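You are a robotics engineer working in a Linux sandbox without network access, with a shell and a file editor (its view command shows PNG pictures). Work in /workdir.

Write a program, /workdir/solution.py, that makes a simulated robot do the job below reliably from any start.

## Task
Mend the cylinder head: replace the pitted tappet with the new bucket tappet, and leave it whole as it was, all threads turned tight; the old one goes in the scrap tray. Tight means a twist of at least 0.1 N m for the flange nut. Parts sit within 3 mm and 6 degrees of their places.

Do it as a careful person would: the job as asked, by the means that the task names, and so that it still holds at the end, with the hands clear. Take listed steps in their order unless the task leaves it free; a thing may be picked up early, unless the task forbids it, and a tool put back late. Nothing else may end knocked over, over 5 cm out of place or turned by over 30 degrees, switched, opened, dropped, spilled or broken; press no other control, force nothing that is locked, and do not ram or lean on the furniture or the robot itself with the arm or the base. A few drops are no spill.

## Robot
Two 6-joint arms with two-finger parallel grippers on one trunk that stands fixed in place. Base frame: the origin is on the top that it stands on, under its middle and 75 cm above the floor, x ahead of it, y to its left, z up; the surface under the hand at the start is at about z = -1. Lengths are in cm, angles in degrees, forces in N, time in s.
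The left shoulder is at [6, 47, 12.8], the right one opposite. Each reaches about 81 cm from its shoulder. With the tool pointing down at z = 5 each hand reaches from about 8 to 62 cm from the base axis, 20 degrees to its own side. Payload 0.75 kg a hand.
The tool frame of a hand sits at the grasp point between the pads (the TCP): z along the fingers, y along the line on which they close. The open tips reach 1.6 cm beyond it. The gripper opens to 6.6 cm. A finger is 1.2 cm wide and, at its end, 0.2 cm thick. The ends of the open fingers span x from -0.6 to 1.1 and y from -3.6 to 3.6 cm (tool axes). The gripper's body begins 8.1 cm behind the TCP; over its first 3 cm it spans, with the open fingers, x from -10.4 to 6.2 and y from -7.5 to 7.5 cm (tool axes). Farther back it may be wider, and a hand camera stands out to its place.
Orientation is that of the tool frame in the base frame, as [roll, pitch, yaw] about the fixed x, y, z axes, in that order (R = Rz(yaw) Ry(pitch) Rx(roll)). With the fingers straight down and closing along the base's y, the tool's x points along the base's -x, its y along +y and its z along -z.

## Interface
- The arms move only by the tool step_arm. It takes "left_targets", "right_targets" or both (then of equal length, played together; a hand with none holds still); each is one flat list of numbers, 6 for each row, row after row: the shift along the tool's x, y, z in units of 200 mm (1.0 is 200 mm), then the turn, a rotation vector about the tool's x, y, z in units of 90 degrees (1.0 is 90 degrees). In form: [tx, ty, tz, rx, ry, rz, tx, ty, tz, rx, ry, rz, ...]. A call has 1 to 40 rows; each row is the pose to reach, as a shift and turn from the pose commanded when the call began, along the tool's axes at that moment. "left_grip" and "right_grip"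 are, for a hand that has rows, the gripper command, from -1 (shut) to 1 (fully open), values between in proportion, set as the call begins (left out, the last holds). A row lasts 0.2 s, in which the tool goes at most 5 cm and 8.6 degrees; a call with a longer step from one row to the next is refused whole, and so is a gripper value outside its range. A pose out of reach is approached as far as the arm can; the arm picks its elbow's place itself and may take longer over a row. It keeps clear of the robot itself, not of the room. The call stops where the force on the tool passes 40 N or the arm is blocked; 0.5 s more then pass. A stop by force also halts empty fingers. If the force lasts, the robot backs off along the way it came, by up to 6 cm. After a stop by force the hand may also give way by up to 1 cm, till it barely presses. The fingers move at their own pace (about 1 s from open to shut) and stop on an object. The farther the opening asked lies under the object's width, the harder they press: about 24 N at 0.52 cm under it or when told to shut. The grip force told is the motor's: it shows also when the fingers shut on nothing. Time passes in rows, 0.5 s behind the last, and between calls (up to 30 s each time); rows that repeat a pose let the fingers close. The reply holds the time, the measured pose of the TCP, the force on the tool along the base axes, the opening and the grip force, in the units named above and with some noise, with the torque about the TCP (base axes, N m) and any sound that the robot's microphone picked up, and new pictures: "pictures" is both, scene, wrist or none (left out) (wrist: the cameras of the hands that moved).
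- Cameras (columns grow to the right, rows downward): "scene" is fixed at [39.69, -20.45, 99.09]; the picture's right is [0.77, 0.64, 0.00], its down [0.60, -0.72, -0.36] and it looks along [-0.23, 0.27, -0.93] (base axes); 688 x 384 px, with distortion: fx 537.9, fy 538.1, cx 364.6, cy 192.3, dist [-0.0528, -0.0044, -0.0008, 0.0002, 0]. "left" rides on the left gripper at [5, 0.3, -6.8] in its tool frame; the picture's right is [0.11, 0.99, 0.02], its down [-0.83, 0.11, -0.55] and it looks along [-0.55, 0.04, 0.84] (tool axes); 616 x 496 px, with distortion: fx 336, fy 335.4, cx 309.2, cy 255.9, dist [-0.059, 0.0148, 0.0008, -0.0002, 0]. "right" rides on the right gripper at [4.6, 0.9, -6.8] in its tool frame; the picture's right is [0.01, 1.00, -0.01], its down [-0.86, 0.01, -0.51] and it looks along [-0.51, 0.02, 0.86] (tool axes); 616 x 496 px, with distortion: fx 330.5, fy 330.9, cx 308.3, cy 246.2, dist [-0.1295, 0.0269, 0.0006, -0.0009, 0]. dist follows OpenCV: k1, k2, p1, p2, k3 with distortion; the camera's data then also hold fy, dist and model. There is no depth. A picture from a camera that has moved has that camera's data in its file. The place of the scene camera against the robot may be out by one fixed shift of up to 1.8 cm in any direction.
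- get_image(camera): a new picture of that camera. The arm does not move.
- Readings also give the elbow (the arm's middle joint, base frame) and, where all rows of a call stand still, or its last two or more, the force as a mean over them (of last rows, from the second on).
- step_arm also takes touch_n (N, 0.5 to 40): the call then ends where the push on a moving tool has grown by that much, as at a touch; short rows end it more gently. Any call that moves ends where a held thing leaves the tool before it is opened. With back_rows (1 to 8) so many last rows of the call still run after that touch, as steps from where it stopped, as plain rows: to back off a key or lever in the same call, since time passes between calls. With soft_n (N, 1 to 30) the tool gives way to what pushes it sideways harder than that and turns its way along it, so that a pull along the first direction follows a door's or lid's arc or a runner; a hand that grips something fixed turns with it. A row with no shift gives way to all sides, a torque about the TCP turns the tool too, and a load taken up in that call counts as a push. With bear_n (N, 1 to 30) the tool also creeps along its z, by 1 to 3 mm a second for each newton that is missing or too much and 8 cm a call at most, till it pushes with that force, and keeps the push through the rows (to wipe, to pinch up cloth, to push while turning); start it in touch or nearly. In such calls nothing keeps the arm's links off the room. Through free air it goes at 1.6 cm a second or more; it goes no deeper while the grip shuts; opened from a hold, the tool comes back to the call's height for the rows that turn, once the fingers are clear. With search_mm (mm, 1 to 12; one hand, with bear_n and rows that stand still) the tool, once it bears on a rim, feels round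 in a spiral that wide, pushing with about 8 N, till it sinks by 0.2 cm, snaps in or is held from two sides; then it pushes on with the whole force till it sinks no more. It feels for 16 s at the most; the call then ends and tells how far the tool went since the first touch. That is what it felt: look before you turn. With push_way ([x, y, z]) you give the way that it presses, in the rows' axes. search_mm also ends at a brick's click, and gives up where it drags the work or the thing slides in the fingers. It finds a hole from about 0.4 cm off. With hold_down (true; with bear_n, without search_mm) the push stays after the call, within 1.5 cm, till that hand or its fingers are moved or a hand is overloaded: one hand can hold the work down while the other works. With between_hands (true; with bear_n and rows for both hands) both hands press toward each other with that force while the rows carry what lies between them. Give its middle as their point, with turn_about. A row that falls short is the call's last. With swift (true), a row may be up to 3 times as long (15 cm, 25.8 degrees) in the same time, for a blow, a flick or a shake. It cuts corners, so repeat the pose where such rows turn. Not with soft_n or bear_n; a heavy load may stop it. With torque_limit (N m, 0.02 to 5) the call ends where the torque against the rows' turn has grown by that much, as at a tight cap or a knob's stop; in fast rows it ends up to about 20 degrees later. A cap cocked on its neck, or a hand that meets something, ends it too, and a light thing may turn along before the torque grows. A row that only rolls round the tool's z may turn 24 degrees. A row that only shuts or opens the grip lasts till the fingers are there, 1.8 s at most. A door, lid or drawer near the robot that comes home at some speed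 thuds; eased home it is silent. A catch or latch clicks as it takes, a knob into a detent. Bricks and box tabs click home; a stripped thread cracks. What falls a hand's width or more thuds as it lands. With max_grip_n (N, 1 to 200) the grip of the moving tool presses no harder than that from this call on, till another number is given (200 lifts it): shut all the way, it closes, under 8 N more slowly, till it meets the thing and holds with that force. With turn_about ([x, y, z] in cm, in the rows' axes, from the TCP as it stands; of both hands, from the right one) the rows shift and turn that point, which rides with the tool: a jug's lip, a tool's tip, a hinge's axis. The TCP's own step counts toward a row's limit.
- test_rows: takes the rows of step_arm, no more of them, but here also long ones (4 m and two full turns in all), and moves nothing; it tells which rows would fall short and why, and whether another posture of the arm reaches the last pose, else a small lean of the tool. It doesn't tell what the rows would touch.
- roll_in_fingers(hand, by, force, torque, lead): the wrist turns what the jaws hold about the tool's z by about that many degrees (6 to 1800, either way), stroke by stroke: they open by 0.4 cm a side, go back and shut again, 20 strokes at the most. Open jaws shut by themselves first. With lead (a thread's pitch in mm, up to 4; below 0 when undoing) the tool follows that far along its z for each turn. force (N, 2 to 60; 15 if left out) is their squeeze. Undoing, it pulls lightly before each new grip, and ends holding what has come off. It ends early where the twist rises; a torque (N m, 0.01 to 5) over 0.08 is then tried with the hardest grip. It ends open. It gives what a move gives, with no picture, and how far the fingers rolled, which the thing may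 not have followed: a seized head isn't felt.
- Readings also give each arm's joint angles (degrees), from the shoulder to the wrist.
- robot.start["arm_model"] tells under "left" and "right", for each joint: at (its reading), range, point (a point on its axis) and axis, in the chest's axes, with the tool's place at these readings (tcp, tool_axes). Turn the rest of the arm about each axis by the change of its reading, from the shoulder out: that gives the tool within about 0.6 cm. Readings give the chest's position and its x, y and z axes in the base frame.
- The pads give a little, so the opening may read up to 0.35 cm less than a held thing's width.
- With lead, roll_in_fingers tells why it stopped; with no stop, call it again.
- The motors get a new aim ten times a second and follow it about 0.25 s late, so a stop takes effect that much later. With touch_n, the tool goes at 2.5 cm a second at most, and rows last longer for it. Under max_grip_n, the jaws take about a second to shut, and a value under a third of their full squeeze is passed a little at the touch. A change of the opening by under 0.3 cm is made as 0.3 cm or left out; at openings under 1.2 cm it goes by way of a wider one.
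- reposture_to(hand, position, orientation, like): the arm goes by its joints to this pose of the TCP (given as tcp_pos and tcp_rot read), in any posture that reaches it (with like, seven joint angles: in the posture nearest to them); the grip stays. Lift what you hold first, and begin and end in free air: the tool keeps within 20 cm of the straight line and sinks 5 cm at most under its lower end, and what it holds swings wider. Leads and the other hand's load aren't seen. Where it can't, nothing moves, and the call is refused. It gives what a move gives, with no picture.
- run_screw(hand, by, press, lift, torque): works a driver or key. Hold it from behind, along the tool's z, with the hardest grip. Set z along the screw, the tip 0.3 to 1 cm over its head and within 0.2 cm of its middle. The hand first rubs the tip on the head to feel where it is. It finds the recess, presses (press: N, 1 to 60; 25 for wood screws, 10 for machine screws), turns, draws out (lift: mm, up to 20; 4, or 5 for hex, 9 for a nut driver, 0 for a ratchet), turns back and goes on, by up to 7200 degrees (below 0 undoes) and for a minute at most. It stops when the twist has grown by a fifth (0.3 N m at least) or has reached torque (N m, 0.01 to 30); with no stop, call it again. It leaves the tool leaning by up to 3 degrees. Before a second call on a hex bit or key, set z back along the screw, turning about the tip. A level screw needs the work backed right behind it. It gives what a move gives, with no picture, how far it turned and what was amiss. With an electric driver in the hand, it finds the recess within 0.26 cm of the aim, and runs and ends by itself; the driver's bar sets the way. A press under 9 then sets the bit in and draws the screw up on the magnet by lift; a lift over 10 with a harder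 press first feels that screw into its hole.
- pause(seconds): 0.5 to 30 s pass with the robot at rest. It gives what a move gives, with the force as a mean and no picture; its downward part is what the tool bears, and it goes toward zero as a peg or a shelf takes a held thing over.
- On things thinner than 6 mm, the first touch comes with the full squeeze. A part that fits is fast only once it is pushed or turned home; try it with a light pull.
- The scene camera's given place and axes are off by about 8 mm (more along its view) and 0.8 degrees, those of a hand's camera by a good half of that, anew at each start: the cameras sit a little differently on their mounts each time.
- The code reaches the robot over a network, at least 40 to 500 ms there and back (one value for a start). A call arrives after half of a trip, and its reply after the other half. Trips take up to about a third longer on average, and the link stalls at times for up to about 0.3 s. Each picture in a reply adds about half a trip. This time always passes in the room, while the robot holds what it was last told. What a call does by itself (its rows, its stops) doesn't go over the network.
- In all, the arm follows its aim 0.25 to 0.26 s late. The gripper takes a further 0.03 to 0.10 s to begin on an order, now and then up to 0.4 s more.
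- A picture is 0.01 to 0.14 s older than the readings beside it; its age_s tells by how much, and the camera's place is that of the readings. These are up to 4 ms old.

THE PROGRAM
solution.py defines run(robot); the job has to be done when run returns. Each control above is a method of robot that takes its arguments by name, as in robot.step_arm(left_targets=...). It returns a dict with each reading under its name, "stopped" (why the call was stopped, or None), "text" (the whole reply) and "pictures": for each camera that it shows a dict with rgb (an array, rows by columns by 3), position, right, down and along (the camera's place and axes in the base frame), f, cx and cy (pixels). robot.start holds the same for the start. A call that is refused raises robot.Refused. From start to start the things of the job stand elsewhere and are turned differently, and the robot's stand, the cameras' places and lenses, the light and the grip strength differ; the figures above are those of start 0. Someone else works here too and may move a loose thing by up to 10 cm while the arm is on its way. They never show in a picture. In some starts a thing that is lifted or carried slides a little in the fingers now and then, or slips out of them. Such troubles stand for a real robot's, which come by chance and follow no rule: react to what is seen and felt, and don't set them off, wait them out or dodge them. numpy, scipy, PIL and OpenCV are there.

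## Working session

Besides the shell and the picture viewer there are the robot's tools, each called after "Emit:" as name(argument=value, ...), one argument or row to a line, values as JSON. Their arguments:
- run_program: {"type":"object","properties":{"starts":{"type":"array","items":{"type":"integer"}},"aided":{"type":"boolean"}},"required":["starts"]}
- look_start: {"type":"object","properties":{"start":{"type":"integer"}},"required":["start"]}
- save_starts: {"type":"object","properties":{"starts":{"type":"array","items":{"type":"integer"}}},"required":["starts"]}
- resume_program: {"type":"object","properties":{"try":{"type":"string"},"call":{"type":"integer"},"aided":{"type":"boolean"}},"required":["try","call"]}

Start 0 reads:
clock: 0.0
left_tcp_pos: [27.64, 8.87, 28.61]
left_tcp_rot: [179.3, -0.4, 179.9]
left_contact_force: [-0.3, 0.1, -0.9]
left_torque: [0.0, -0.04, 0.03]
left_opening: 6.6
left_grasp_force: 0.1
left_joint angles: [60.4, 19.6, 0.0, 52.0, 0.1, 109.3, 60.3]
left_elbow: [13.8, 33.41, 39.09]
right_tcp_pos: [28.71, -20.82, 28.66]
right_tcp_rot: [-179.5, -0.3, -180.0]
right_contact_force: [-0.1, -0.4, -0.1]
right_torque: [0.05, -0.02, 0.02]
right_opening: 6.6
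right_grasp_force: 0.1
right_joint angles: [49.1, -0.9, 0.0, 79.9, -0.1, 101.7, 49.0]
right_elbow: [9.59, -42.91, 42.89]
chest position: [-0.02, -0.01, 12.78]
chest axes: [[1.0, -0.0004, 0.0], [0.0004, 1.0, 0.0], [0.0, 0.0, 1.0]]
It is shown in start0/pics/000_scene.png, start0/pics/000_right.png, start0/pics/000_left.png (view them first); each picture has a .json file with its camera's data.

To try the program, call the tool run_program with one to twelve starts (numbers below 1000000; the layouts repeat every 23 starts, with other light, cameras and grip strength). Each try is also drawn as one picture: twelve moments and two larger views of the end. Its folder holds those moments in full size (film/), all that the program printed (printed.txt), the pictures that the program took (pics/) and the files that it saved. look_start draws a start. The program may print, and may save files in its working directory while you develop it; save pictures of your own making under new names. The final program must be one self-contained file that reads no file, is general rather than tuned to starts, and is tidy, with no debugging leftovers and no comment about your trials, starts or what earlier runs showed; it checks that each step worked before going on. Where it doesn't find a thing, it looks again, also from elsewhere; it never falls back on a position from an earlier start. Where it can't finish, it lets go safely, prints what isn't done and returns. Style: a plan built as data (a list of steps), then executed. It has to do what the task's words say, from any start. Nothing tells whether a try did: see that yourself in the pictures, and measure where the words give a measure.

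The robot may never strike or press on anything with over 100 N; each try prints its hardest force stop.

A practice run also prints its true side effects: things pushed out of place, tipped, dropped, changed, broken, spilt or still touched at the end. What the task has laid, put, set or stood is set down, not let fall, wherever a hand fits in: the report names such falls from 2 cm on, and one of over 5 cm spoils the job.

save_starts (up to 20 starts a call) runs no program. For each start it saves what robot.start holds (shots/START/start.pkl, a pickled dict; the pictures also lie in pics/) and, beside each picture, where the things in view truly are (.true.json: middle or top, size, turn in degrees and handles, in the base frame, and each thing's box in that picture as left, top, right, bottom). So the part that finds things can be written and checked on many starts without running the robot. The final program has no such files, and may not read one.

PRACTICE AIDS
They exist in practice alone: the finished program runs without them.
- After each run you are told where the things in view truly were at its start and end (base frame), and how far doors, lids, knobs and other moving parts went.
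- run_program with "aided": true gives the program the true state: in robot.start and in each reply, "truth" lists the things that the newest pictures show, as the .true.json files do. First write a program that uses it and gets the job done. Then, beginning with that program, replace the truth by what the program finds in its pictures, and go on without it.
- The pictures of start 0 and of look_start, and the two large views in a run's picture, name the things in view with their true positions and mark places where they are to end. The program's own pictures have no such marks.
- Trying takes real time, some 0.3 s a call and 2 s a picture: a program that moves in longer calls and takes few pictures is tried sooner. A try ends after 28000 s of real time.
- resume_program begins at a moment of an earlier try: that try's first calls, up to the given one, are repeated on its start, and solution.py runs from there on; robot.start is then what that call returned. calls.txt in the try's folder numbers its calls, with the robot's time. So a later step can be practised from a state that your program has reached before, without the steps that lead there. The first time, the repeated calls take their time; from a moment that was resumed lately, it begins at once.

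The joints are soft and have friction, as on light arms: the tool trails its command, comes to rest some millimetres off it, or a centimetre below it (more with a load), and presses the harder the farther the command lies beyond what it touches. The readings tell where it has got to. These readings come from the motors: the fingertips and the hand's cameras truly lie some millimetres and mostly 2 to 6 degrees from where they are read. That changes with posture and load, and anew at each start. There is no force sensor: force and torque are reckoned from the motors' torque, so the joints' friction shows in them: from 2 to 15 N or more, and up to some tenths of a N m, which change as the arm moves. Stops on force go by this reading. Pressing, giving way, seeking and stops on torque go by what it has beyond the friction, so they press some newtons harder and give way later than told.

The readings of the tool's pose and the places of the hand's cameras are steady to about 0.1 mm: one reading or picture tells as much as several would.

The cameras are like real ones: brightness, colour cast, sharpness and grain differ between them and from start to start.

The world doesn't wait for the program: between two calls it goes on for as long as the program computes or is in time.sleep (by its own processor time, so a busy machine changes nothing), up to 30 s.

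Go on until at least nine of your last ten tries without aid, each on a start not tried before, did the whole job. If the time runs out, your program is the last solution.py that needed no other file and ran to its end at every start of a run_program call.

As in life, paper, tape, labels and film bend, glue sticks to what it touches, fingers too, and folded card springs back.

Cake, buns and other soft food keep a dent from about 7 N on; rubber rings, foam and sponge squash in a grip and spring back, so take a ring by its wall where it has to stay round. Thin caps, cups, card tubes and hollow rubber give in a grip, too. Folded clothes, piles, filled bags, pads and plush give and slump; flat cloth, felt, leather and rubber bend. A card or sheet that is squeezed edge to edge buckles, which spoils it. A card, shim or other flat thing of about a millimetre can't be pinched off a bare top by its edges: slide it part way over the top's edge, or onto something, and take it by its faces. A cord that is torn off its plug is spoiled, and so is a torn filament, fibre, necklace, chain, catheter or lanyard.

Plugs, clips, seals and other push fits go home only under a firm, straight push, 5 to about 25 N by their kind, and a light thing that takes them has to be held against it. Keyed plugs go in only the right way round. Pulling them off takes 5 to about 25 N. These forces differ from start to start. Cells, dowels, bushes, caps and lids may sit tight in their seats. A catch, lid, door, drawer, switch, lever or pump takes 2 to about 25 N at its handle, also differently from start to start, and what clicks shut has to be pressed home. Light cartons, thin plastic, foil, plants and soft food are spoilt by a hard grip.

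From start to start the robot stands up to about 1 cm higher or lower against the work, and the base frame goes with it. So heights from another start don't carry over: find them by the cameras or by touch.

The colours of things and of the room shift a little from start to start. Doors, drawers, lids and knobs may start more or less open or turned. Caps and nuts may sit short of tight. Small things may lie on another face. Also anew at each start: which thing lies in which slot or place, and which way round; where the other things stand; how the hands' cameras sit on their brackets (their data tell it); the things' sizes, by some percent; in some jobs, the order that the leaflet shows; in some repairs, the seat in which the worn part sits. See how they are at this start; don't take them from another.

```bash
cd /workdir && ls -laR . | head -50 && cat start0/pics/*.json && nproc && free -g && python3 -c "import cv2, scipy, numpy; print(cv2.__version__, scipy.__version__, numpy.__version__)"; pip list 2>/dev/null | head -80
```

```text
.:
total 16
drwxr-xr-x  4 agent agent 4096 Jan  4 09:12 .
drwxr-xr-x 22 root  root  4096 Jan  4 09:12 ..
drwxr-xr-x  2 agent agent 4096 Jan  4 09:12 pics
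drwxr-xr-x  3 agent agent 4096 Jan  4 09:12 start0

./pics:
total 8
drwxr-xr-x 2 agent agent 4096 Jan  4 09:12 .
drwxr-xr-x 4 agent agent 4096 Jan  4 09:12 ..

./start0:
total 12
drwxr-xr-x 3 agent agent 4096 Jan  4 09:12 .
drwxr-xr-x 4 agent agent 4096 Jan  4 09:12 ..
drwxr-xr-x 2 agent agent 4096 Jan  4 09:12 pics

./start0/pics:
total 1164
drwxr-xr-x 2 agent agent   4096 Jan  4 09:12 .
drwxr-xr-x 3 agent agent   4096 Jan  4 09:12 ..
-rw-r--r-- 1 agent agent    271 Jan  1  1970 000_left.json
-rw-r--r-- 1 agent agent 379988 Jan  1  1970 000_left.png
-rw-r--r-- 1 agent agent    272 Jan  1  1970 000_right.json
-rw-r--r-- 1 agent agent 365840 Jan  1  1970 000_right.png
-rw-r--r-- 1 agent agent    274 Jan  1  1970 000_scene.json
-rw-r--r-- 1 agent agent 418317 Jan  1  1970 000_scene.png
{"position": [22.7, 9.11, 35.41], "right": [-0.1097, 0.9939, -0.0117], "down": [0.834, 0.0984, 0.5429], "along": [0.5407, 0.0498, -0.8397], "f": 336.0, "cx": 309.2, "cy": 255.9, "fy": 335.4, "dist": [-0.059, 0.0148, 0.0008, -0.0002, 0], "model": "radial", "age_s": 0.085}{"position": [24.15, -19.86, 35.45], "right": [-0.0149, 0.9999, 0.006], "down": [0.864, 0.0099, 0.5033], "along": [0.5032, 0.0127, -0.864], "f": 330.5, "cx": 308.3, "cy": 246.2, "fy": 330.9, "dist": [-0.1295, 0.0269, 0.0006, -0.0009, 0], "model": "radial", "age_s": 0.115}{"position": [39.69, -20.45, 99.09], "right": [0.7683, 0.6401, 0.0], "down": [0.5981, -0.7179, -0.3562], "along": [-0.228, 0.2737, -0.9344], "f": 537.9, "cx": 364.6, "cy": 192.3, "fy": 538.1, "dist": [-0.0528, -0.0044, -0.0008, 0.0002, 0], "model": "radial", "age_s": 0.097}2
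               total        used        free      shared  buff/cache   available
Mem:               3           0           3           0           0           3
Swap:              0           0           0
4.12.0 1.16.1 2.3.5
```

View /workdir/start0/pics/000_scene.png

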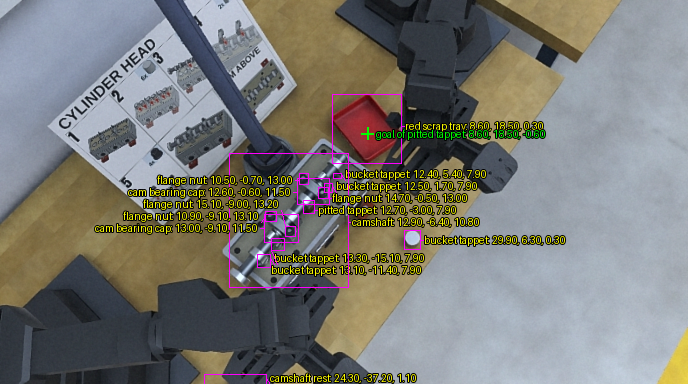

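View /workdir/start0/pics/000_right.png

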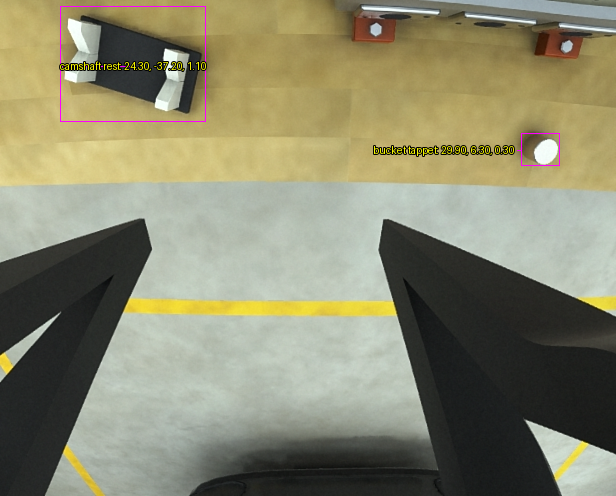

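View /workdir/start0/pics/000_left.png

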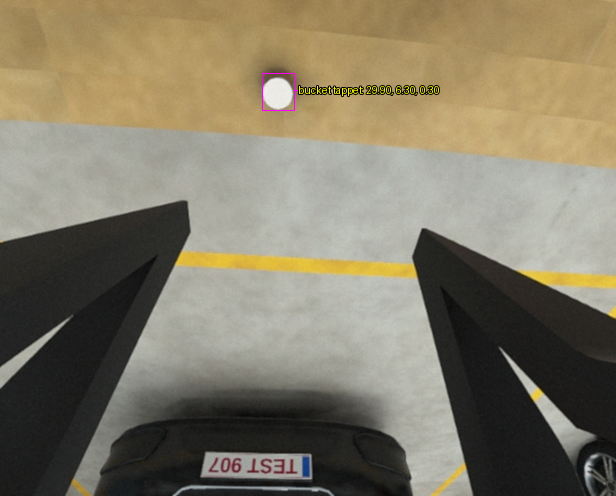

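Emit:
save_starts(
  starts=[0,1,2,3,4,5,6,7,8,9,10,11],
)

```text
shots/0: start.pkl, pics/000_scene.true.json, pics/000_right.true.json, pics/000_left.true.json
shots/1: start.pkl, pics/000_scene.true.json, pics/000_right.true.json, pics/000_left.true.json
shots/2: start.pkl, pics/000_scene.true.json, pics/000_right.true.json, pics/000_left.true.json
shots/3: start.pkl, pics/000_scene.true.json, pics/000_right.true.json, pics/000_left.true.json
shots/4: start.pkl, pics/000_scene.true.json, pics/000_right.true.json, pics/000_left.true.json
shots/5: start.pkl, pics/000_scene.true.json, pics/000_right.true.json, pics/000_left.true.json
shots/6: start.pkl, 
shots/7: start.pkl, pics/000_scene.true.json, pics/000_right.true.json, pics/000_left.true.json
shots/8: start.pkl, pics/000_scene.true.json, pics/000_right.true.json, pics/000_left.true.json
shots/9: start.pkl, pics/000_scene.true.json, pics/000_right.true.json, pics/000_left.true.json
shots/10: start.pkl, pics/000_scene.true.json, pics/000_right.true.json, pics/000_left.true.json
shots/11: start.pkl, pics/000_scene.true.json, pics/000_right.true.json, pics/000_left.true.json
```

Emit:
look_start(
  start=1,
)

```text
clock: 0.0
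left_tcp_pos: [30.01, 47.0, 32.57]
left_tcp_rot: [179.9, -0.5, 180.0]
left_contact_force: [-0.5, 0.8, -0.7]
left_torque: [0.04, -0.04, 0.0]
left_opening: 6.61
left_grasp_force: 0.0
left_joint angles: [0.1, -19.2, 0.0, 90.9, -0.1, 108.9, 0.0]
left_elbow: [1.69, 46.98, 43.11]
right_tcp_pos: [28.0, -31.19, 36.55]
right_tcp_rot: [-179.7, -0.3, 180.0]
right_contact_force: [0.3, 0.3, -0.1]
right_torque: [-0.01, -0.02, -0.03]
right_opening: 6.61
right_grasp_force: 0.1
right_joint angles: [35.8, -10.7, 0.0, 74.7, 0.0, 116.5, 35.7]
right_elbow: [6.2, -46.8, 43.41]
chest position: [-0.01, -0.0, 12.81]
chest axes: [[1.0, 0.0002, 0.0], [-0.0002, 1.0, 0.0], [0.0, 0.0, 1.0]]
pictures: runs/002_start1/pics/000_scene.png, runs/002_start1/pics/000_right.png, runs/002_start1/pics/000_left.png
```

Emit:
save_starts(
  starts=[12,13,14,15,16,17,18,19,20,21,22],
)

```text
shots/12: start.pkl, pics/000_scene.true.json, pics/000_right.true.json, pics/000_left.true.json
shots/13: start.pkl, 
shots/14: start.pkl, pics/000_scene.true.json, pics/000_right.true.json, pics/000_left.true.json
shots/15: start.pkl, pics/000_scene.true.json, pics/000_right.true.json, pics/000_left.true.json
shots/16: start.pkl, pics/000_scene.true.json, pics/000_right.true.json, pics/000_left.true.json
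shots/17: start.pkl, pics/000_scene.true.json, pics/000_right.true.json, pics/000_left.true.json
shots/18: start.pkl, pics/000_scene.true.json, pics/000_right.true.json, pics/000_left.true.json
shots/19: start.pkl, pics/000_scene.true.json, pics/000_right.true.json, pics/000_left.true.json
shots/20: start.pkl, pics/000_scene.true.json, pics/000_right.true.json, pics/000_left.true.json
shots/21: start.pkl, pics/000_scene.true.json, pics/000_right.true.json, pics/000_left.true.json
shots/22: start.pkl, pics/000_scene.true.json, pics/000_right.true.json, pics/000_left.true.json
```

```bash
cd /workdir && ls -R shots/0 shots/6 runs; cat shots/0/pics/000_scene.true.json; python3 -c "
import pickle
d=pickle.load(open('shots/0/start.pkl','rb'))
for k,v in d.items():
    if k=='pictures':
        for c,p in v.items(): print(c,{a:(b if a!='rgb' else b.shape) for a,b in p.items()})
    else: print(k,repr(v))
"; python3 -m pip list 2>/dev/null; python3 --version; which gcc g++ cc
```

```text
runs:
002_start1

runs/002_start1:
pics

runs/002_start1/pics:
000_left.json
000_left.png
000_right.json
000_right.png
000_scene.json
000_scene.png

shots/0:
pics
start.pkl

shots/0/pics:
000_left.json
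000_left.png
000_left.true.json
000_right.json
000_right.png
000_right.true.json
000_scene.json
000_scene.png
000_scene.true.json

shots/6:
pics
start.pkl

shots/6/pics:
000_left.json
000_left.png
000_right.json
000_right.png
000_scene.json
000_scene.png
{"time_s": 0.0, "things": [{"name": "bucket tappet", "centre": [13.3, -15.1, 7.9], "size": [2.9, 2.9, 2.5], "yaw": 93.0, "tilt": 0, "foot_top_z": [6.7, 9.2], "box": [257, 254, 270, 267]}, {"name": "bucket tappet", "centre": [13.1, -11.4, 7.9], "size": [2.9, 2.9, 2.5], "yaw": 93.0, "tilt": 0, "foot_top_z": [6.7, 9.2], "box": [271, 238, 284, 250]}, {"name": "bucket tappet", "centre": [29.9, 6.3, 0.3], "size": [2.9, 2.9, 2.5], "yaw": 49.0, "tilt": 0, "foot_top_z": [-1.0, 1.5], "box": [404, 230, 420, 249]}, {"name": "bucket tappet", "centre": [12.5, 1.7, 7.9], "size": [2.9, 2.9, 2.5], "yaw": 93.0, "tilt": 0, "foot_top_z": [6.7, 9.2], "box": [324, 183, 332, 192]}, {"name": "bucket tappet", "centre": [12.4, 5.4, 7.9], "size": [2.9, 2.9, 2.5], "yaw": 93.0, "tilt": 0, "foot_top_z": [6.7, 9.2], "box": [333, 173, 341, 178]}, {"name": "camshaft", "centre": [12.9, -6.4, 10.8], "size": [27.9, 4.0, 4.1], "yaw": 93.0, "tilt": 0, "foot_top_z": [8.7, 12.9], "box": [229, 153, 348, 287]}, {"name": "cam bearing cap", "centre": [13.0, -9.1, 11.5], "size": [1.6, 5.8, 1.7], "yaw": 93.0, "tilt": 0, "foot_top_z": [10.7, 12.4], "box": [264, 214, 298, 242]}, {"name": "cam bearing cap", "centre": [12.6, -0.6, 11.5], "size": [1.6, 5.8, 1.7], "yaw": 93.0, "tilt": 0, "foot_top_z": [10.7, 12.4], "box": [297, 178, 329, 204]}, {"name": "flange nut", "centre": [15.1, -9.0, 13.2], "size": [1.6, 1.6, 1.2], "yaw": -100.0, "tilt": 0, "foot_top_z": [12.6, 13.8], "box": [285, 226, 295, 236]}, {"name": "flange nut", "centre": [10.9, -9.1, 13.1], "size": [1.6, 1.6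, 1.2], "yaw": -119.0, "tilt": 0, "foot_top_z": [12.4, 13.7], "box": [265, 211, 276, 221]}, {"name": "flange nut", "centre": [14.7, -0.5, 13.0], "size": [1.6, 1.6, 1.2], "yaw": 93.0, "tilt": 0, "foot_top_z": [12.4, 13.6], "box": [318, 187, 328, 198]}, {"name": "flange nut", "centre": [10.5, -0.7, 13.0], "size": [1.6, 1.6, 1.2], "yaw": 93.0, "tilt": 0, "foot_top_z": [12.4, 13.6], "box": [299, 173, 308, 184]}, {"name": "pitted tappet", "centre": [12.7, -3.0, 7.9], "size": [2.9, 2.9, 2.5], "yaw": 93.0, "tilt": 0, "foot_top_z": [6.7, 9.2], "box": [303, 200, 314, 213]}, {"name": "scrap tray", "top": [8.6, 18.5, -0.6], "size": [11.2, 8.6], "yaw": 167.0}, {"name": "camshaft rest", "centre": [24.3, -37.2, 1.1], "size": [12.3, 6.1, 4.1], "yaw": 73.0, "tilt": 0, "foot_top_z": [-1.0, 3.1], "box": [204, 374, 266, 401]}, {"name": "red scrap tray", "centre": [8.6, 18.5, 0.3], "size": [12.1, 9.6, 2.5], "yaw": -13.0, "tilt": 0, "foot_top_z": [-1.0, 1.5], "box": [332, 94, 401, 163]}]}stopped None
text 'clock: 0.0\nleft_tcp_pos: [27.64, 8.87, 28.61]\nleft_tcp_rot: [179.3, -0.4, 179.9]\nleft_contact_force: [-0.3, 0.1, -0.9]\nleft_torque: [0.0, -0.04, 0.03]\nleft_opening: 6.6\nleft_grasp_force: 0.1\nleft_joint angles: [60.4, 19.6, 0.0, 52.0, 0.1, 109.3, 60.3]\nleft_elbow: [13.8, 33.41, 39.09]\nright_tcp_pos: [28.71, -20.82, 28.66]\nright_tcp_rot: [-179.5, -0.3, -180.0]\nright_contact_force: [-0.1, -0.4, -0.1]\nright_torque: [0.05, -0.02, 0.02]\nright_opening: 6.6\nright_grasp_force: 0.1\nright_joint angles: [49.1, -0.9, 0.0, 79.9, -0.1, 101.7, 49.0]\nright_elbow: [9.59, -42.91, 42.89]\nchest position: [-0.02, -0.01, 12.78]\nchest axes: [[1.0, -0.0004, 0.0], [0.0004, 1.0, 0.0], [0.0, 0.0, 1.0]]'
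clock 0.0
left_tcp_pos [27.64, 8.87, 28.61]
left_tcp_rot [179.3, -0.4, 179.9]
left_contact_force [-0.3, 0.1, -0.9]
left_torque [0.0, -0.04, 0.03]
left_opening 6.6
left_grasp_force 0.1
left_joint angles [60.4, 19.6, 0.0, 52.0, 0.1, 109.3, 60.3]
left_elbow [13.8, 33.41, 39.09]
right_tcp_pos [28.71, -20.82, 28.66]
right_tcp_rot [-179.5, -0.3, -180.0]
right_contact_force [-0.1, -0.4, -0.1]
right_torque [0.05, -0.02, 0.02]
right_opening 6.6
right_grasp_force 0.1
right_joint angles [49.1, -0.9, 0.0, 79.9, -0.1, 101.7, 49.0]
right_elbow [9.59, -42.91, 42.89]
chest position [-0.02, -0.01, 12.78]
chest axes [[1.0, -0.0004, 0.0], [0.0004, 1.0, 0.0], [0.0, 0.0, 1.0]]
scene {'position': array([ 39.69, -20.45,  99.09]), 'right': array([0.7683, 0.6401, 0.    ]), 'down': array([ 0.5981, -0.7179, -0.3562]), 'along': array([-0.228 ,  0.2737, -0.9344]), 'f': 537.9, 'cx': 364.6, 'cy': 192.3, 'fy': 538.1, 'dist': array([-0.0528, -0.0044, -0.0008,  0.0002,  0.    ]), 'model': 'radial', 'age_s': 0.097, 'rgb': (384, 688, 3)}
right {'position': array([ 24.15, -19.86,  35.45]), 'right': array([-0.0149,  0.9999,  0.006 ]), 'down': array([0.864 , 0.0099, 0.5033]), 'along': array([ 0.5032,  0.0127, -0.864 ]), 'f': 330.5, 'cx': 308.3, 'cy': 246.2, 'fy': 330.9, 'dist': array([-0.1295,  0.0269,  0.0006, -0.0009,  0.    ]), 'model': 'radial', 'age_s': 0.115, 'rgb': (496, 616, 3)}
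left {'position': array([22.7 ,  9.11, 35.41]), 'right': array([-0.1097,  0.9939, -0.0117]), 'down': array([0.834 , 0.0984, 0.5429]), 'along': array([ 0.5407,  0.0498, -0.8397]), 'f': 336.0, 'cx': 309.2, 'cy': 255.9, 'fy': 335.4, 'dist': array([-0.059 ,  0.0148,  0.0008, -0.0002,  0.    ]), 'model': 'radial', 'age_s': 0.085, 'rgb': (496, 616, 3)}
arm_model {'left': {'at': [60.38, 19.57, 0.01, 51.96, 0.07, 109.29, 60.28], 'range': [[-175.0, 175.0], [-104.0, 70.0], [0.0, 0.0], [2.0, 178.0], [-175.0, 175.0], [-105.0, 126.0], [-175.0, 175.0]], 'point': [[6.0, 47.0, -4.8], [6.0, 47.0, 0.0], [6.0, 47.0, 0.0], [13.74, 33.39, 26.28], [23.12, 16.89, 32.61], [27.8, 8.65, 35.78], [27.72, 8.77, 25.31]], 'axis': [[0.0, 0.0, -1.0], [0.8693, 0.4942, 0.0], [0.0, 0.0, 0.0], [0.8693, 0.4942, 0.0], [-0.4688, 0.8245, -0.3168], [0.8695, 0.4939, -0.0011], [0.008, -0.0119, 0.9999]], 'slides': [False, False, False, False, False, False, False], 'tcp': [27.65, 8.89, 15.81], 'tool_axes': [[-1.0, 0.0014, 0.0072], [0.0015, 0.9999, 0.0119], [-0.0072, 0.0119, -0.9999]]}, 'right': {'at': [49.1, -0.93, 0.0, 79.9, -0.06, 101.71, 49.03], 'range': [[-175.0, 175.0], [-104.0, 70.0], [0.0, 0.0], [2.0, 178.0], [-175.0, 175.0], [-105.0, 126.0], [-175.0, 175.0]], 'point': [[6.0, -47.0, -4.8], [6.0, -47.0, 0.0], [6.0, -47.0, 0.0], [9.58, -42.87, 30.1], [22.43, -28.03, 33.93], [28.86, -20.61, 35.84], [28.78, -20.71, 25.37]], 'axis': [[0.0, 0.0, 1.0], [-0.7559, 0.6547, 0.0], [0.0, 0.0, 0.0], [-0.7559, 0.6547, 0.0], [0.6426, 0.7419, 0.1914], [-0.7558, 0.6548, -0.0011], [-0.0068, -0.0095, -0.9999]], 'slides': [False, False, False, False, False, False, False], 'tcp': [28.73, -20.8, 15.87], 'tool_axes': [[-1.0, -0.0003, 0.006], [-0.0003, 1.0, -0.0095], [-0.006, -0.0095, -0.9999]]}}
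Python 3.13.15which: no gcc in (/usr/local/sbin:/usr/local/bin:/usr/sbin:/usr/bin:/sbin:/bin)
which: no g++ in (/usr/local/sbin:/usr/local/bin:/usr/sbin:/usr/bin:/sbin:/bin)
which: no cc in (/usr/local/sbin:/usr/local/bin:/usr/sbin:/usr/bin:/sbin:/bin)
```

View /workdir/runs/002_start1/pics/000_scene.png

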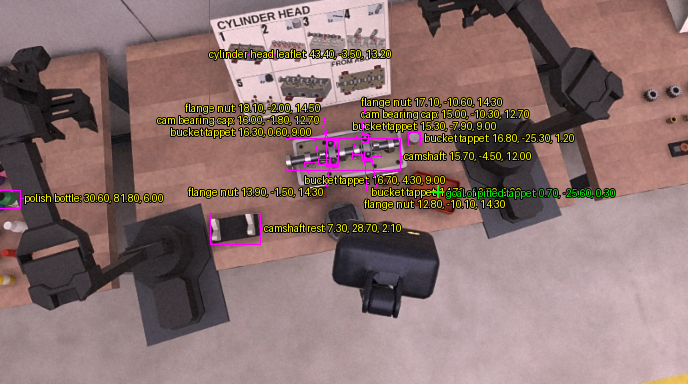

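```bash
cd /workdir && mkdir -p dev view && cat > dev/survey.py <<'E'
import pickle, json, glob, numpy as np, cv2, os
for s in range(23):
    d=pickle.load(open(f'shots/{s}/start.pkl','rb'))
    th={}
    for f in glob.glob(f'shots/{s}/pics/*.true.json'):
        for t in json.load(open(f))['things']:
            th[(t['name'],tuple(t.get('centre',t.get('top'))))]=t
    p=d['pictures']['scene']
    print('==',s,'L',d['left_tcp_pos'],'R',d['right_tcp_pos'],'cam',p['position'],p['along'],p['f'],p['rgb'].shape, d['chest position'], d['arm_model']['left']['point'][1])
    for (n,c),t in sorted(th.items()):
        if n in('flange nut','scrap tray'): continue
        if n=='bucket tappet' and c[2]>5: continue
        print('    ',n,c,t['size'],t['yaw'],t.get('tilt'),t.get('foot_top_z'))
ims=[cv2.imread(f'shots/{s}/pics/000_scene.png') for s in range(23)]
for s,i in enumerate(ims): cv2.putText(i,str(s),(5,25),0,1,(0,255,255),2)
ims=[cv2.resize(i,(688,384)) for i in ims]
ims.append(ims[0]*0)
for k in range(4):
    g=np.vstack([np.hstack(ims[k*6+r*2:k*6+r*2+2]) for r in range(3)])
    cv2.imwrite(f'view/scenes{k}.png',g)
E
python3 dev/survey.py
```

```text
== 0 L [27.64, 8.87, 28.61] R [28.71, -20.82, 28.66] cam [ 39.69 -20.45  99.09] [-0.228   0.2737 -0.9344] 537.9 (384, 688, 3) [-0.02, -0.01, 12.78] [6.0, 47.0, 0.0]
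     bucket tappet (29.9, 6.3, 0.3) [2.9, 2.9, 2.5] 49.0 0 [-1.0, 1.5]
     cam bearing cap (12.6, -0.6, 11.5) [1.6, 5.8, 1.7] 93.0 0 [10.7, 12.4]
     cam bearing cap (13.0, -9.1, 11.5) [1.6, 5.8, 1.7] 93.0 0 [10.7, 12.4]
     camshaft (12.9, -6.4, 10.8) [27.9, 4.0, 4.1] 93.0 0 [8.7, 12.9]
     camshaft rest (24.3, -37.2, 1.1) [12.3, 6.1, 4.1] 73.0 0 [-1.0, 3.1]
     pitted tappet (12.7, -3.0, 7.9) [2.9, 2.9, 2.5] 93.0 0 [6.7, 9.2]
     red scrap tray (8.6, 18.5, 0.3) [12.1, 9.6, 2.5] -13.0 0 [-1.0, 1.5]
== 1 L [30.01, 47.0, 32.57] R [28.0, -31.19, 36.55] cam [-11.74   2.3  109.43] [ 0.1961 -0.0599 -0.9788] 405.3 (384, 688, 3) [-0.01, -0.0, 12.81] [6.0, 47.0, 0.0]
     bucket tappet (16.8, -25.3, 1.2) [2.9, 2.9, 2.5] 155.0 0 [0.0, 2.5]
     cam bearing cap (15.0, -10.3, 12.7) [1.7, 6.0, 1.8] -97.0 0 [11.9, 13.6]
     cam bearing cap (16.0, -1.8, 12.7) [1.7, 6.0, 1.8] -97.0 0 [11.9, 13.6]
     camshaft (15.7, -4.5, 12.0) [28.5, 4.1, 4.2] -97.0 0 [9.9, 14.1]
     camshaft rest (7.3, 28.7, 2.1) [12.7, 6.3, 4.3] -97.0 0 [0.0, 4.3]
     cylinder head leaflet (43.4, -3.5, 13.2) [42.0, 19.2, 26.5] -95.0 0 [0.0, 26.5]
     polish bottle (30.6, 81.8, 6.0) [3.6, 3.6, 12.1] -97.0 0 [0.0, 12.1]
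== 2 L [30.03, 47.01, 32.58] R [29.96, -47.02, 32.63] cam [-20.93 -13.84 114.6 ] [ 0.3176  0.0265 -0.9479] 404.7 (384, 688, 3) [-0.0, -0.01, 12.8] [6.0, 47.0, 0.0]
     bucket tappet (1.6, -30.1, 0.6) [2.8, 2.8, 2.4] -175.0 0 [-0.6, 1.8]
     cam bearing cap (15.4, 0.7, 11.5) [1.6, 5.7, 1.7] -83.0 0 [10.7, 12.4]
     cam bearing cap (16.4, -7.4, 11.5) [1.6, 5.7, 1.7] -83.0 0 [10.7, 12.4]
     camshaft (15.7, -1.9, 10.8) [27.1, 3.8, 4.0] -83.0 0 [8.8, 12.8]
     pitted tappet (14.7, 6.5, 8.0) [2.8, 2.8, 2.4] -83.0 0 [6.8, 9.2]
     red scrap tray (21.6, -29.4, 0.6) [12.9, 9.7, 2.4] -167.0 0 [-0.6, 1.9]
== 3 L [39.68, 47.04, 28.91] R [34.76, -44.48, 29.35] cam [-47.23 -47.71  71.86] [ 0.6231  0.4363 -0.6491] 401.0 (384, 688, 3) [-0.0, -0.01, 12.8] [6.0, 47.0, 0.0]
     bucket tappet (-8.1, -35.3, 0.3) [3.0, 3.0, 2.6] 86.0 0 [-1.0, 1.6]
     cam bearing cap (14.3, -11.1, 12.1) [1.7, 6.1, 1.8] -98.0 0 [11.2, 13.0]
     cam bearing cap (15.4, -2.4, 12.1) [1.7, 6.1, 1.8] -98.0 0 [11.2, 13.0]
     camshaft (15.0, -5.1, 11.4) [29.2, 4.1, 4.3] -98.0 0 [9.2, 13.5]
     pitted tappet (13.9, -13.6, 8.3) [3.0, 3.0, 2.6] -98.0 0 [7.0, 9.6]
     red scrap tray (16.2, -29.4, 0.2) [12.7, 9.5, 2.4] 73.0 0 [-1.0, 1.4]
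     shampoo bottle (38.4, 79.9, 5.1) [3.6, 3.6, 12.1] -98.0 0 [-1.0, 11.2]
== 4 L [30.03, 47.01, 32.59] R [24.8, -38.52, 30.09] cam [-45.09 -46.08  81.42] [ 0.6353  0.3947 -0.6638] 459.3 (384, 688, 3) [-0.02, 0.01, 12.79] [6.0, 47.0, 0.0]
     bucket tappet (2.1, -27.5, 1.2) [2.9, 2.9, 2.5] 150.0 0 [-0.1, 2.5]
     cam bearing cap (17.2, -2.1, 12.7) [1.7, 5.9, 1.8] -87.0 0 [11.8, 13.6]
     cam bearing cap (17.7, -10.7, 12.7) [1.7, 5.9, 1.8] -87.0 0 [11.8, 13.6]
     camshaft (17.4, -4.8, 11.9) [28.5, 4.0, 4.2] -87.0 0 [9.9, 14.0]
     pitted tappet (17.6, -8.2, 9.0) [2.9, 2.9, 2.5] -87.0 0 [7.7, 10.3]
     red scrap tray (21.2, -31.4, 1.2) [12.1, 10.0, 2.5] -151.0 0 [-0.1, 2.4]
== 5 L [30.07, 47.0, 32.51] R [27.23, -31.8, 35.82] cam [-29.47  67.01  73.65] [ 0.5628 -0.6575 -0.501 ] 532.6 (384, 688, 3) [-0.01, 0.01, 12.8] [6.0, 47.0, 0.0]
     cam bearing cap (15.3, 0.3, 12.2) [1.7, 5.9, 1.7] -87.0 0 [11.4, 13.1]
     cam bearing cap (15.8, -8.3, 12.2) [1.7, 5.9, 1.7] -87.0 0 [11.4, 13.1]
     camshaft (15.4, -2.5, 11.5) [28.3, 4.0, 4.2] -87.0 0 [9.4, 13.6]
     cylinder head leaflet (41.0, -4.2, 11.9) [39.2, 18.0, 24.8] -83.0 0 [-0.5, 24.3]
     pitted tappet (15.9, -10.7, 8.6) [2.9, 2.9, 2.5] -87.0 0 [7.3, 9.8]
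     red scrap tray (17.6, -30.4, 0.7) [12.9, 9.3, 2.3] -90.0 0 [-0.5, 1.9]
== 6 L [30.02, 47.05, 32.55] R [35.16, -45.9, 32.41] cam [-50.89  48.6   74.62] [ 0.6057 -0.6232 -0.4948] 522.1 (384, 688, 3) [-0.01, -0.01, 12.82] [6.0, 47.0, 0.0]
== 7 L [26.7, 11.43, 28.92] R [27.27, -9.93, 28.89] cam [44.78  0.95 91.7 ] [-0.3568  0.1011 -0.9287] 461.8 (384, 688, 3) [0.01, -0.01, 12.79] [6.0, 47.0, 0.0]
     bucket tappet (27.9, -1.0, 0.8) [2.8, 2.8, 2.4] -153.0 0 [-0.4, 2.0]
     cam bearing cap (13.3, 2.4, 11.7) [1.6, 5.7, 1.7] 98.0 0 [10.9, 12.6]
     cam bearing cap (14.4, -5.7, 11.7) [1.6, 5.7, 1.7] 98.0 0 [10.9, 12.6]
     camshaft (14.0, -3.1, 11.0) [27.2, 3.9, 4.0] 98.0 0 [9.0, 13.0]
     camshaft rest (34.1, -34.0, 1.6) [11.8, 5.9, 4.1] 99.0 0 [-0.4, 3.7]
     pitted tappet (12.9, 4.8, 8.2) [2.8, 2.8, 2.4] 98.0 0 [7.0, 9.4]
== 8 L [27.52, 9.3, 29.91] R [26.3, -12.3, 29.97] cam [ 40.37   2.97 105.13] [-0.1688 -0.0712 -0.9831] 385.7 (384, 688, 3) [0.01, 0.01, 12.79] [6.0, 47.0, 0.0]
     bucket tappet (24.2, -2.1, 1.1) [3.0, 3.0, 2.6] 38.0 0 [-0.2, 2.4]
     cam bearing cap (15.7, -8.0, 12.8) [1.7, 6.1, 1.8] 85.0 0 [11.9, 13.7]
     cam bearing cap (16.4, 0.7, 12.8) [1.7, 6.1, 1.8] 85.0 0 [11.9, 13.7]
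     camshaft (15.9, -5.2, 12.0) [29.1, 4.1, 4.3] 85.0 0 [9.9, 14.2]
     camshaft rest (29.8, -29.0, 1.8) [12.7, 6.3, 4.0] 98.0 0 [-0.2, 3.8]
     pitted tappet (16.6, 3.2, 9.0) [3.0, 3.0, 2.6] 85.0 0 [7.7, 10.3]
     red scrap tray (28.7, 19.0, 1.0) [12.3, 9.8, 2.5] -158.0 0 [-0.2, 2.2]
== 9 L [39.67, 47.05, 28.91] R [28.6, -30.59, 29.3] cam [-13.59  -8.99 107.99] [ 0.3463  0.0963 -0.9332] 452.0 (384, 688, 3) [0.01, 0.01, 12.8] [6.0, 47.0, 0.0]
     bucket tappet (6.4, -29.6, 0.9) [2.9, 2.9, 2.5] 144.0 0 [-0.3, 2.1]
     cam bearing cap (14.7, -0.2, 12.2) [1.6, 5.8, 1.7] -84.0 0 [11.3, 13.0]
     cam bearing cap (15.6, -8.6, 12.2) [1.6, 5.8, 1.7] -84.0 0 [11.3, 13.0]
     camshaft (15.0, -2.9, 11.4) [27.9, 4.0, 4.1] -84.0 0 [9.4, 13.5]
     cylinder head leaflet (42.9, 3.4, 13.9) [45.1, 20.7, 28.5] -76.0 0 [-0.3, 28.2]
     red scrap tray (21.2, -29.4, 0.8) [12.9, 9.5, 2.3] 32.0 0 [-0.3, 2.0]
== 10 L [30.06, 46.97, 33.84] R [28.39, -30.82, 34.32] cam [-30.59 -21.95 139.51] [ 0.3467  0.1699 -0.9225] 516.9 (384, 688, 3) [-0.0, -0.0, 12.78] [6.0, 47.0, 0.0]
     bucket tappet (5.8, -20.1, 0.8) [2.9, 2.9, 2.5] 156.0 0 [-0.4, 2.1]
     cam bearing cap (14.6, -2.3, 12.2) [1.6, 5.9, 1.7] -87.0 0 [11.3, 13.0]
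     cam bearing cap (15.0, -10.7, 12.2) [1.6, 5.9, 1.7] -87.0 0 [11.3, 13.0]
     camshaft (14.7, -5.0, 11.4) [28.2, 4.0, 4.1] -87.0 0 [9.4, 13.5]
     cylinder head leaflet (44.1, -13.9, 13.5) [44.0, 20.2, 27.8] -95.0 0 [-0.4, 27.4]
     pitted tappet (14.3, 3.8, 8.5) [2.9, 2.9, 2.5] -87.0 0 [7.3, 9.8]
     red scrap tray (17.6, -28.3, 0.7) [12.6, 9.8, 2.3] -141.0 0 [-0.4, 1.9]
== 11 L [31.44, 16.3, 28.79] R [27.55, -9.09, 28.75] cam [ 74.35 -55.38  46.92] [-0.6415  0.7149 -0.2782] 537.9 (384, 688, 3) [-0.0, -0.01, 12.79] [6.0, 47.0, 0.0]
     bucket tappet (26.8, 17.8, 0.8) [2.8, 2.8, 2.4] -37.0 0 [-0.4, 2.0]
     cam bearing cap (14.9, -7.9, 11.7) [1.6, 5.7, 1.7] 86.0 0 [10.9, 12.6]
     cam bearing cap (15.6, 0.2, 11.7) [1.6, 5.7, 1.7] 86.0 0 [10.9, 12.6]
     camshaft (15.1, -5.3, 11.0) [27.1, 3.8, 4.0] 86.0 0 [9.0, 13.0]
     pitted tappet (15.4, -2.1, 8.2) [2.8, 2.8, 2.4] 86.0 0 [7.0, 9.4]
     red scrap tray (12.6, 27.7, 0.9) [12.4, 9.4, 2.5] 90.0 0 [-0.4, 2.1]
== 12 L [29.58, 19.55, 30.13] R [30.01, -47.0, 32.59] cam [ 51.89 -15.32 105.42] [-0.3991  0.1834 -0.8984] 491.8 (384, 688, 3) [-0.02, 0.01, 12.8] [6.0, 47.0, 0.0]
     bucket tappet (24.2, 0.3, 1.0) [3.0, 3.0, 2.6] 62.0 0 [-0.3, 2.3]
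     cam bearing cap (12.5, 3.7, 12.8) [1.7, 6.1, 1.8] 102.0 0 [11.9, 13.6]
     cam bearing cap (14.3, -4.9, 12.8) [1.7, 6.1, 1.8] 102.0 0 [11.9, 13.6]
     camshaft (13.7, -2.2, 12.0) [29.1, 4.1, 4.3] 102.0 0 [9.9, 14.1]
     camshaft rest (33.2, -30.7, 1.7) [12.8, 6.4, 3.9] 68.0 0 [-0.3, 3.6]
     pitted tappet (11.9, 6.1, 9.0) [3.0, 3.0, 2.6] 102.0 0 [7.7, 10.3]
     red scrap tray (6.2, 27.1, 1.0) [12.6, 9.5, 2.5] 82.0 0 [-0.3, 2.2]
== 13 L [28.26, 6.88, 28.45] R [32.21, -14.87, 28.47] cam [58.82 63.89 67.91] [-0.406  -0.6986 -0.5892] 532.6 (384, 688, 3) [0.0, 0.0, 12.82] [6.0, 47.0, 0.0]
== 14 L [29.99, 47.06, 32.55] R [37.48, -39.57, 30.15] cam [-31.83 -58.99  74.24] [ 0.4852  0.6188 -0.6178] 433.3 (384, 688, 3) [0.02, 0.01, 12.8] [6.0, 47.0, 0.0]
     bucket tappet (4.4, -26.4, 1.2) [3.0, 3.0, 2.6] -151.0 0 [0.0, 2.5]
     cam bearing cap (14.4, -10.3, 12.9) [1.7, 6.0, 1.8] -90.0 0 [12.0, 13.8]
     cam bearing cap (14.5, -1.6, 12.9) [1.7, 6.0, 1.8] -90.0 0 [12.0, 13.8]
     camshaft (14.5, -4.4, 12.1) [28.8, 4.1, 4.2] -90.0 0 [10.0, 14.2]
     cylinder head leaflet (34.9, -5.6, 14.0) [44.4, 20.4, 28.1] -90.0 0 [0.0, 28.0]
     pitted tappet (14.5, -4.1, 9.1) [3.0, 3.0, 2.6] -90.0 0 [7.8, 10.4]
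     red scrap tray (15.1, -28.6, 1.2) [12.2, 9.3, 2.4] 167.0 0 [0.0, 2.4]
== 15 L [28.25, 6.89, 28.97] R [28.98, -20.44, 31.16] cam [61.17 71.12 38.39] [-0.4793 -0.8407 -0.2519] 501.7 (384, 688, 3) [0.01, 0.01, 12.8] [6.0, 47.0, 0.0]
     bucket tappet (28.6, 1.5, 0.4) [2.9, 2.9, 2.5] 63.0 0 [-0.9, 1.7]
     cam bearing cap (16.2, -11.5, 11.9) [1.7, 6.0, 1.8] 86.0 0 [11.0, 12.8]
     cam bearing cap (16.8, -3.0, 11.9) [1.7, 6.0, 1.8] 86.0 0 [11.0, 12.8]
     camshaft (16.3, -8.8, 11.2) [28.5, 4.0, 4.2] 86.0 0 [9.1, 13.3]
     camshaft rest (22.7, -38.8, 1.1) [11.2, 5.6, 3.8] 44.0 0 [-0.9, 3.0]
     red scrap tray (15.1, 19.4, 0.3) [12.5, 9.9, 2.4] -75.0 0 [-0.9, 1.5]
== 16 L [30.04, 47.06, 33.61] R [28.73, -37.38, 33.91] cam [-31.12  -4.31 143.65] [ 0.3582  0.048  -0.9324] 516.9 (384, 688, 3) [-0.01, -0.0, 12.78] [6.0, 47.0, 0.0]
     bucket tappet (4.7, -29.6, 0.3) [3.0, 3.0, 2.6] -73.0 0 [-1.0, 1.6]
     cam bearing cap (16.7, -12.6, 12.0) [1.7, 6.0, 1.8] -93.0 0 [11.1, 12.8]
     cam bearing cap (17.2, -3.9, 12.0) [1.7, 6.0, 1.8] -93.0 0 [11.1, 12.8]
     camshaft (17.0, -6.6, 11.2) [28.9, 4.1, 4.3] -93.0 0 [9.1, 13.3]
     cylinder head leaflet (38.7, -21.7, 11.7) [40.3, 18.5, 25.4] -88.0 0 [-1.0, 24.4]
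     pitted tappet (16.6, -15.0, 8.2) [3.0, 3.0, 2.6] -93.0 0 [6.9, 9.5]
== 17 L [39.63, 47.13, 28.57] R [32.28, -26.6, 29.08] cam [ 48.85  -9.85 136.06] [-0.2721  0.0938 -0.9577] 506.7 (384, 688, 3) [0.01, -0.0, 12.81] [6.0, 47.0, 0.0]
     bucket tappet (16.0, 29.7, 0.9) [2.8, 2.8, 2.5] -119.0 0 [-0.4, 2.1]
     cam bearing cap (13.2, -10.7, 12.0) [1.6, 5.8, 1.7] 87.0 0 [11.1, 12.8]
     cam bearing cap (13.7, -2.4, 12.0) [1.6, 5.8, 1.7] 87.0 0 [11.1, 12.8]
     camshaft (13.4, -8.1, 11.3) [27.6, 3.9, 4.1] 87.0 0 [9.2, 13.3]
     camshaft rest (21.0, -37.4, 1.6) [12.1, 6.0, 4.0] 36.0 0 [-0.4, 3.6]
== 18 L [30.77, 17.81, 31.96] R [26.48, -11.94, 29.61] cam [ 54.32 -47.54  63.16] [-0.4309  0.6983 -0.5716] 506.7 (384, 688, 3) [0.0, 0.02, 12.8] [6.0, 47.0, 0.0]
     bucket tappet (31.3, 18.1, 0.7) [3.0, 3.0, 2.6] 122.0 0 [-0.5, 2.0]
     cam bearing cap (14.3, -7.2, 12.4) [1.7, 6.1, 1.8] 88.0 0 [11.5, 13.3]
     cam bearing cap (14.7, 1.5, 12.4) [1.7, 6.1, 1.8] 88.0 0 [11.5, 13.3]
     camshaft (14.4, -4.5, 11.7) [29.0, 4.1, 4.3] 88.0 0 [9.5, 13.8]
     camshaft rest (29.3, -35.4, 1.4) [12.3, 6.1, 3.9] 80.0 0 [-0.5, 3.4]
     pitted tappet (14.9, 7.7, 8.7) [3.0, 3.0, 2.6] 88.0 0 [7.4, 10.0]
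     red scrap tray (17.9, 27.5, 0.7) [12.9, 9.8, 2.4] 98.0 0 [-0.5, 1.9]
== 19 L [39.67, 46.95, 28.29] R [30.48, -33.03, 28.61] cam [-14.93 -19.26 106.82] [ 0.3559  0.1424 -0.9236] 376.4 (384, 688, 3) [-0.01, -0.01, 12.79] [6.0, 47.0, 0.0]
     bucket tappet (3.4, -13.2, 0.6) [2.8, 2.8, 2.4] -173.0 0 [-0.6, 1.8]
     cam bearing cap (15.5, -0.9, 11.5) [1.6, 5.7, 1.7] -80.0 0 [10.7, 12.4]
     cam bearing cap (16.9, -8.9, 11.5) [1.6, 5.7, 1.7] -80.0 0 [10.7, 12.4]
     camshaft (15.9, -3.4, 10.8) [27.1, 3.8, 4.0] -80.0 0 [8.8, 12.8]
     cylinder head leaflet (46.9, -12.9, 12.4) [41.0, 18.8, 25.9] -93.0 0 [-0.6, 25.3]
     pitted tappet (17.3, -11.2, 8.0) [2.8, 2.8, 2.4] -80.0 0 [6.8, 9.2]
     red scrap tray (11.0, -27.0, 0.6) [12.9, 9.8, 2.4] 124.0 0 [-0.6, 1.9]
== 20 L [39.65, 46.95, 28.83] R [28.71, -38.64, 29.41] cam [-49.09 -55.46  68.31] [ 0.6609  0.5144 -0.5464] 516.1 (384, 688, 3) [0.01, 0.01, 12.81] [6.0, 47.0, 0.0]
     bucket tappet (8.7, -32.9, 0.4) [3.0, 3.0, 2.6] 56.0 0 [-0.9, 1.7]
     cam bearing cap (15.8, -1.4, 12.1) [1.7, 6.0, 1.8] -82.0 0 [11.2, 13.0]
     cam bearing cap (17.0, -10.1, 12.1) [1.7, 6.0, 1.8] -82.0 0 [11.2, 13.0]
     camshaft (16.2, -4.2, 11.3) [28.9, 4.1, 4.3] -82.0 0 [9.2, 13.5]
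     pitted tappet (14.9, 4.8, 8.3) [3.0, 3.0, 2.6] -82.0 0 [7.1, 9.6]
     red scrap tray (21.2, -26.8, 0.3) [12.2, 9.7, 2.3] 90.0 0 [-0.9, 1.4]
== 21 L [29.97, 47.01, 32.51] R [30.14, -18.68, 31.41] cam [-17.22   1.1  105.41] [ 0.3433  0.0752 -0.9362] 511.4 (384, 688, 3) [-0.01, 0.01, 12.81] [6.0, 47.0, 0.0]
     bucket tappet (5.4, -24.3, 0.5) [2.8, 2.8, 2.4] 38.0 0 [-0.7, 1.7]
     cam bearing cap (13.0, 3.8, 11.5) [1.6, 5.7, 1.7] -86.0 0 [10.6, 12.3]
     cam bearing cap (13.6, -4.4, 11.5) [1.6, 5.7, 1.7] -86.0 0 [10.7, 12.3]
     camshaft (13.2, 1.2, 10.8) [27.3, 3.9, 4.0] -86.0 0 [8.8, 12.8]
     cylinder head leaflet (39.3, 13.6, 12.9) [43.2, 19.8, 27.3] -98.0 0 [-0.7, 26.6]
     pitted tappet (13.8, -6.7, 8.0) [2.8, 2.8, 2.4] -86.0 0 [6.7, 9.2]
     red scrap tray (17.2, -23.9, 0.4) [12.7, 10.0, 2.4] -95.0 0 [-0.7, 1.6]
== 22 L [39.65, 47.02, 28.17] R [35.83, -41.49, 28.57] cam [-15.69  -9.49 109.13] [ 0.3629  0.0273 -0.9314] 487.7 (384, 688, 3) [0.01, 0.0, 12.82] [6.0, 47.0, 0.0]
     bucket tappet (0.1, -23.9, 0.4) [2.8, 2.8, 2.4] -27.0 0 [-0.8, 1.6]
     cam bearing cap (12.9, -11.6, 11.5) [1.6, 5.7, 1.7] -97.0 0 [10.6, 12.3]
     cam bearing cap (13.8, -3.4, 11.5) [1.6, 5.7, 1.7] -97.0 0 [10.6, 12.3]
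     camshaft (13.5, -6.0, 10.7) [27.4, 3.9, 4.0] -97.0 0 [8.7, 12.8]
     polish bottle (28.2, 80.4, 4.6) [3.9, 3.9, 10.8] -97.0 0 [-0.8, 10.0]
     red scrap tray (17.1, -31.8, 0.4) [12.1, 9.7, 2.3] -119.0 0 [-0.8, 1.5]
     shampoo bottle (35.6, 79.5, 4.6) [3.9, 3.9, 10.8] -97.0 0 [-0.8, 10.0]
```

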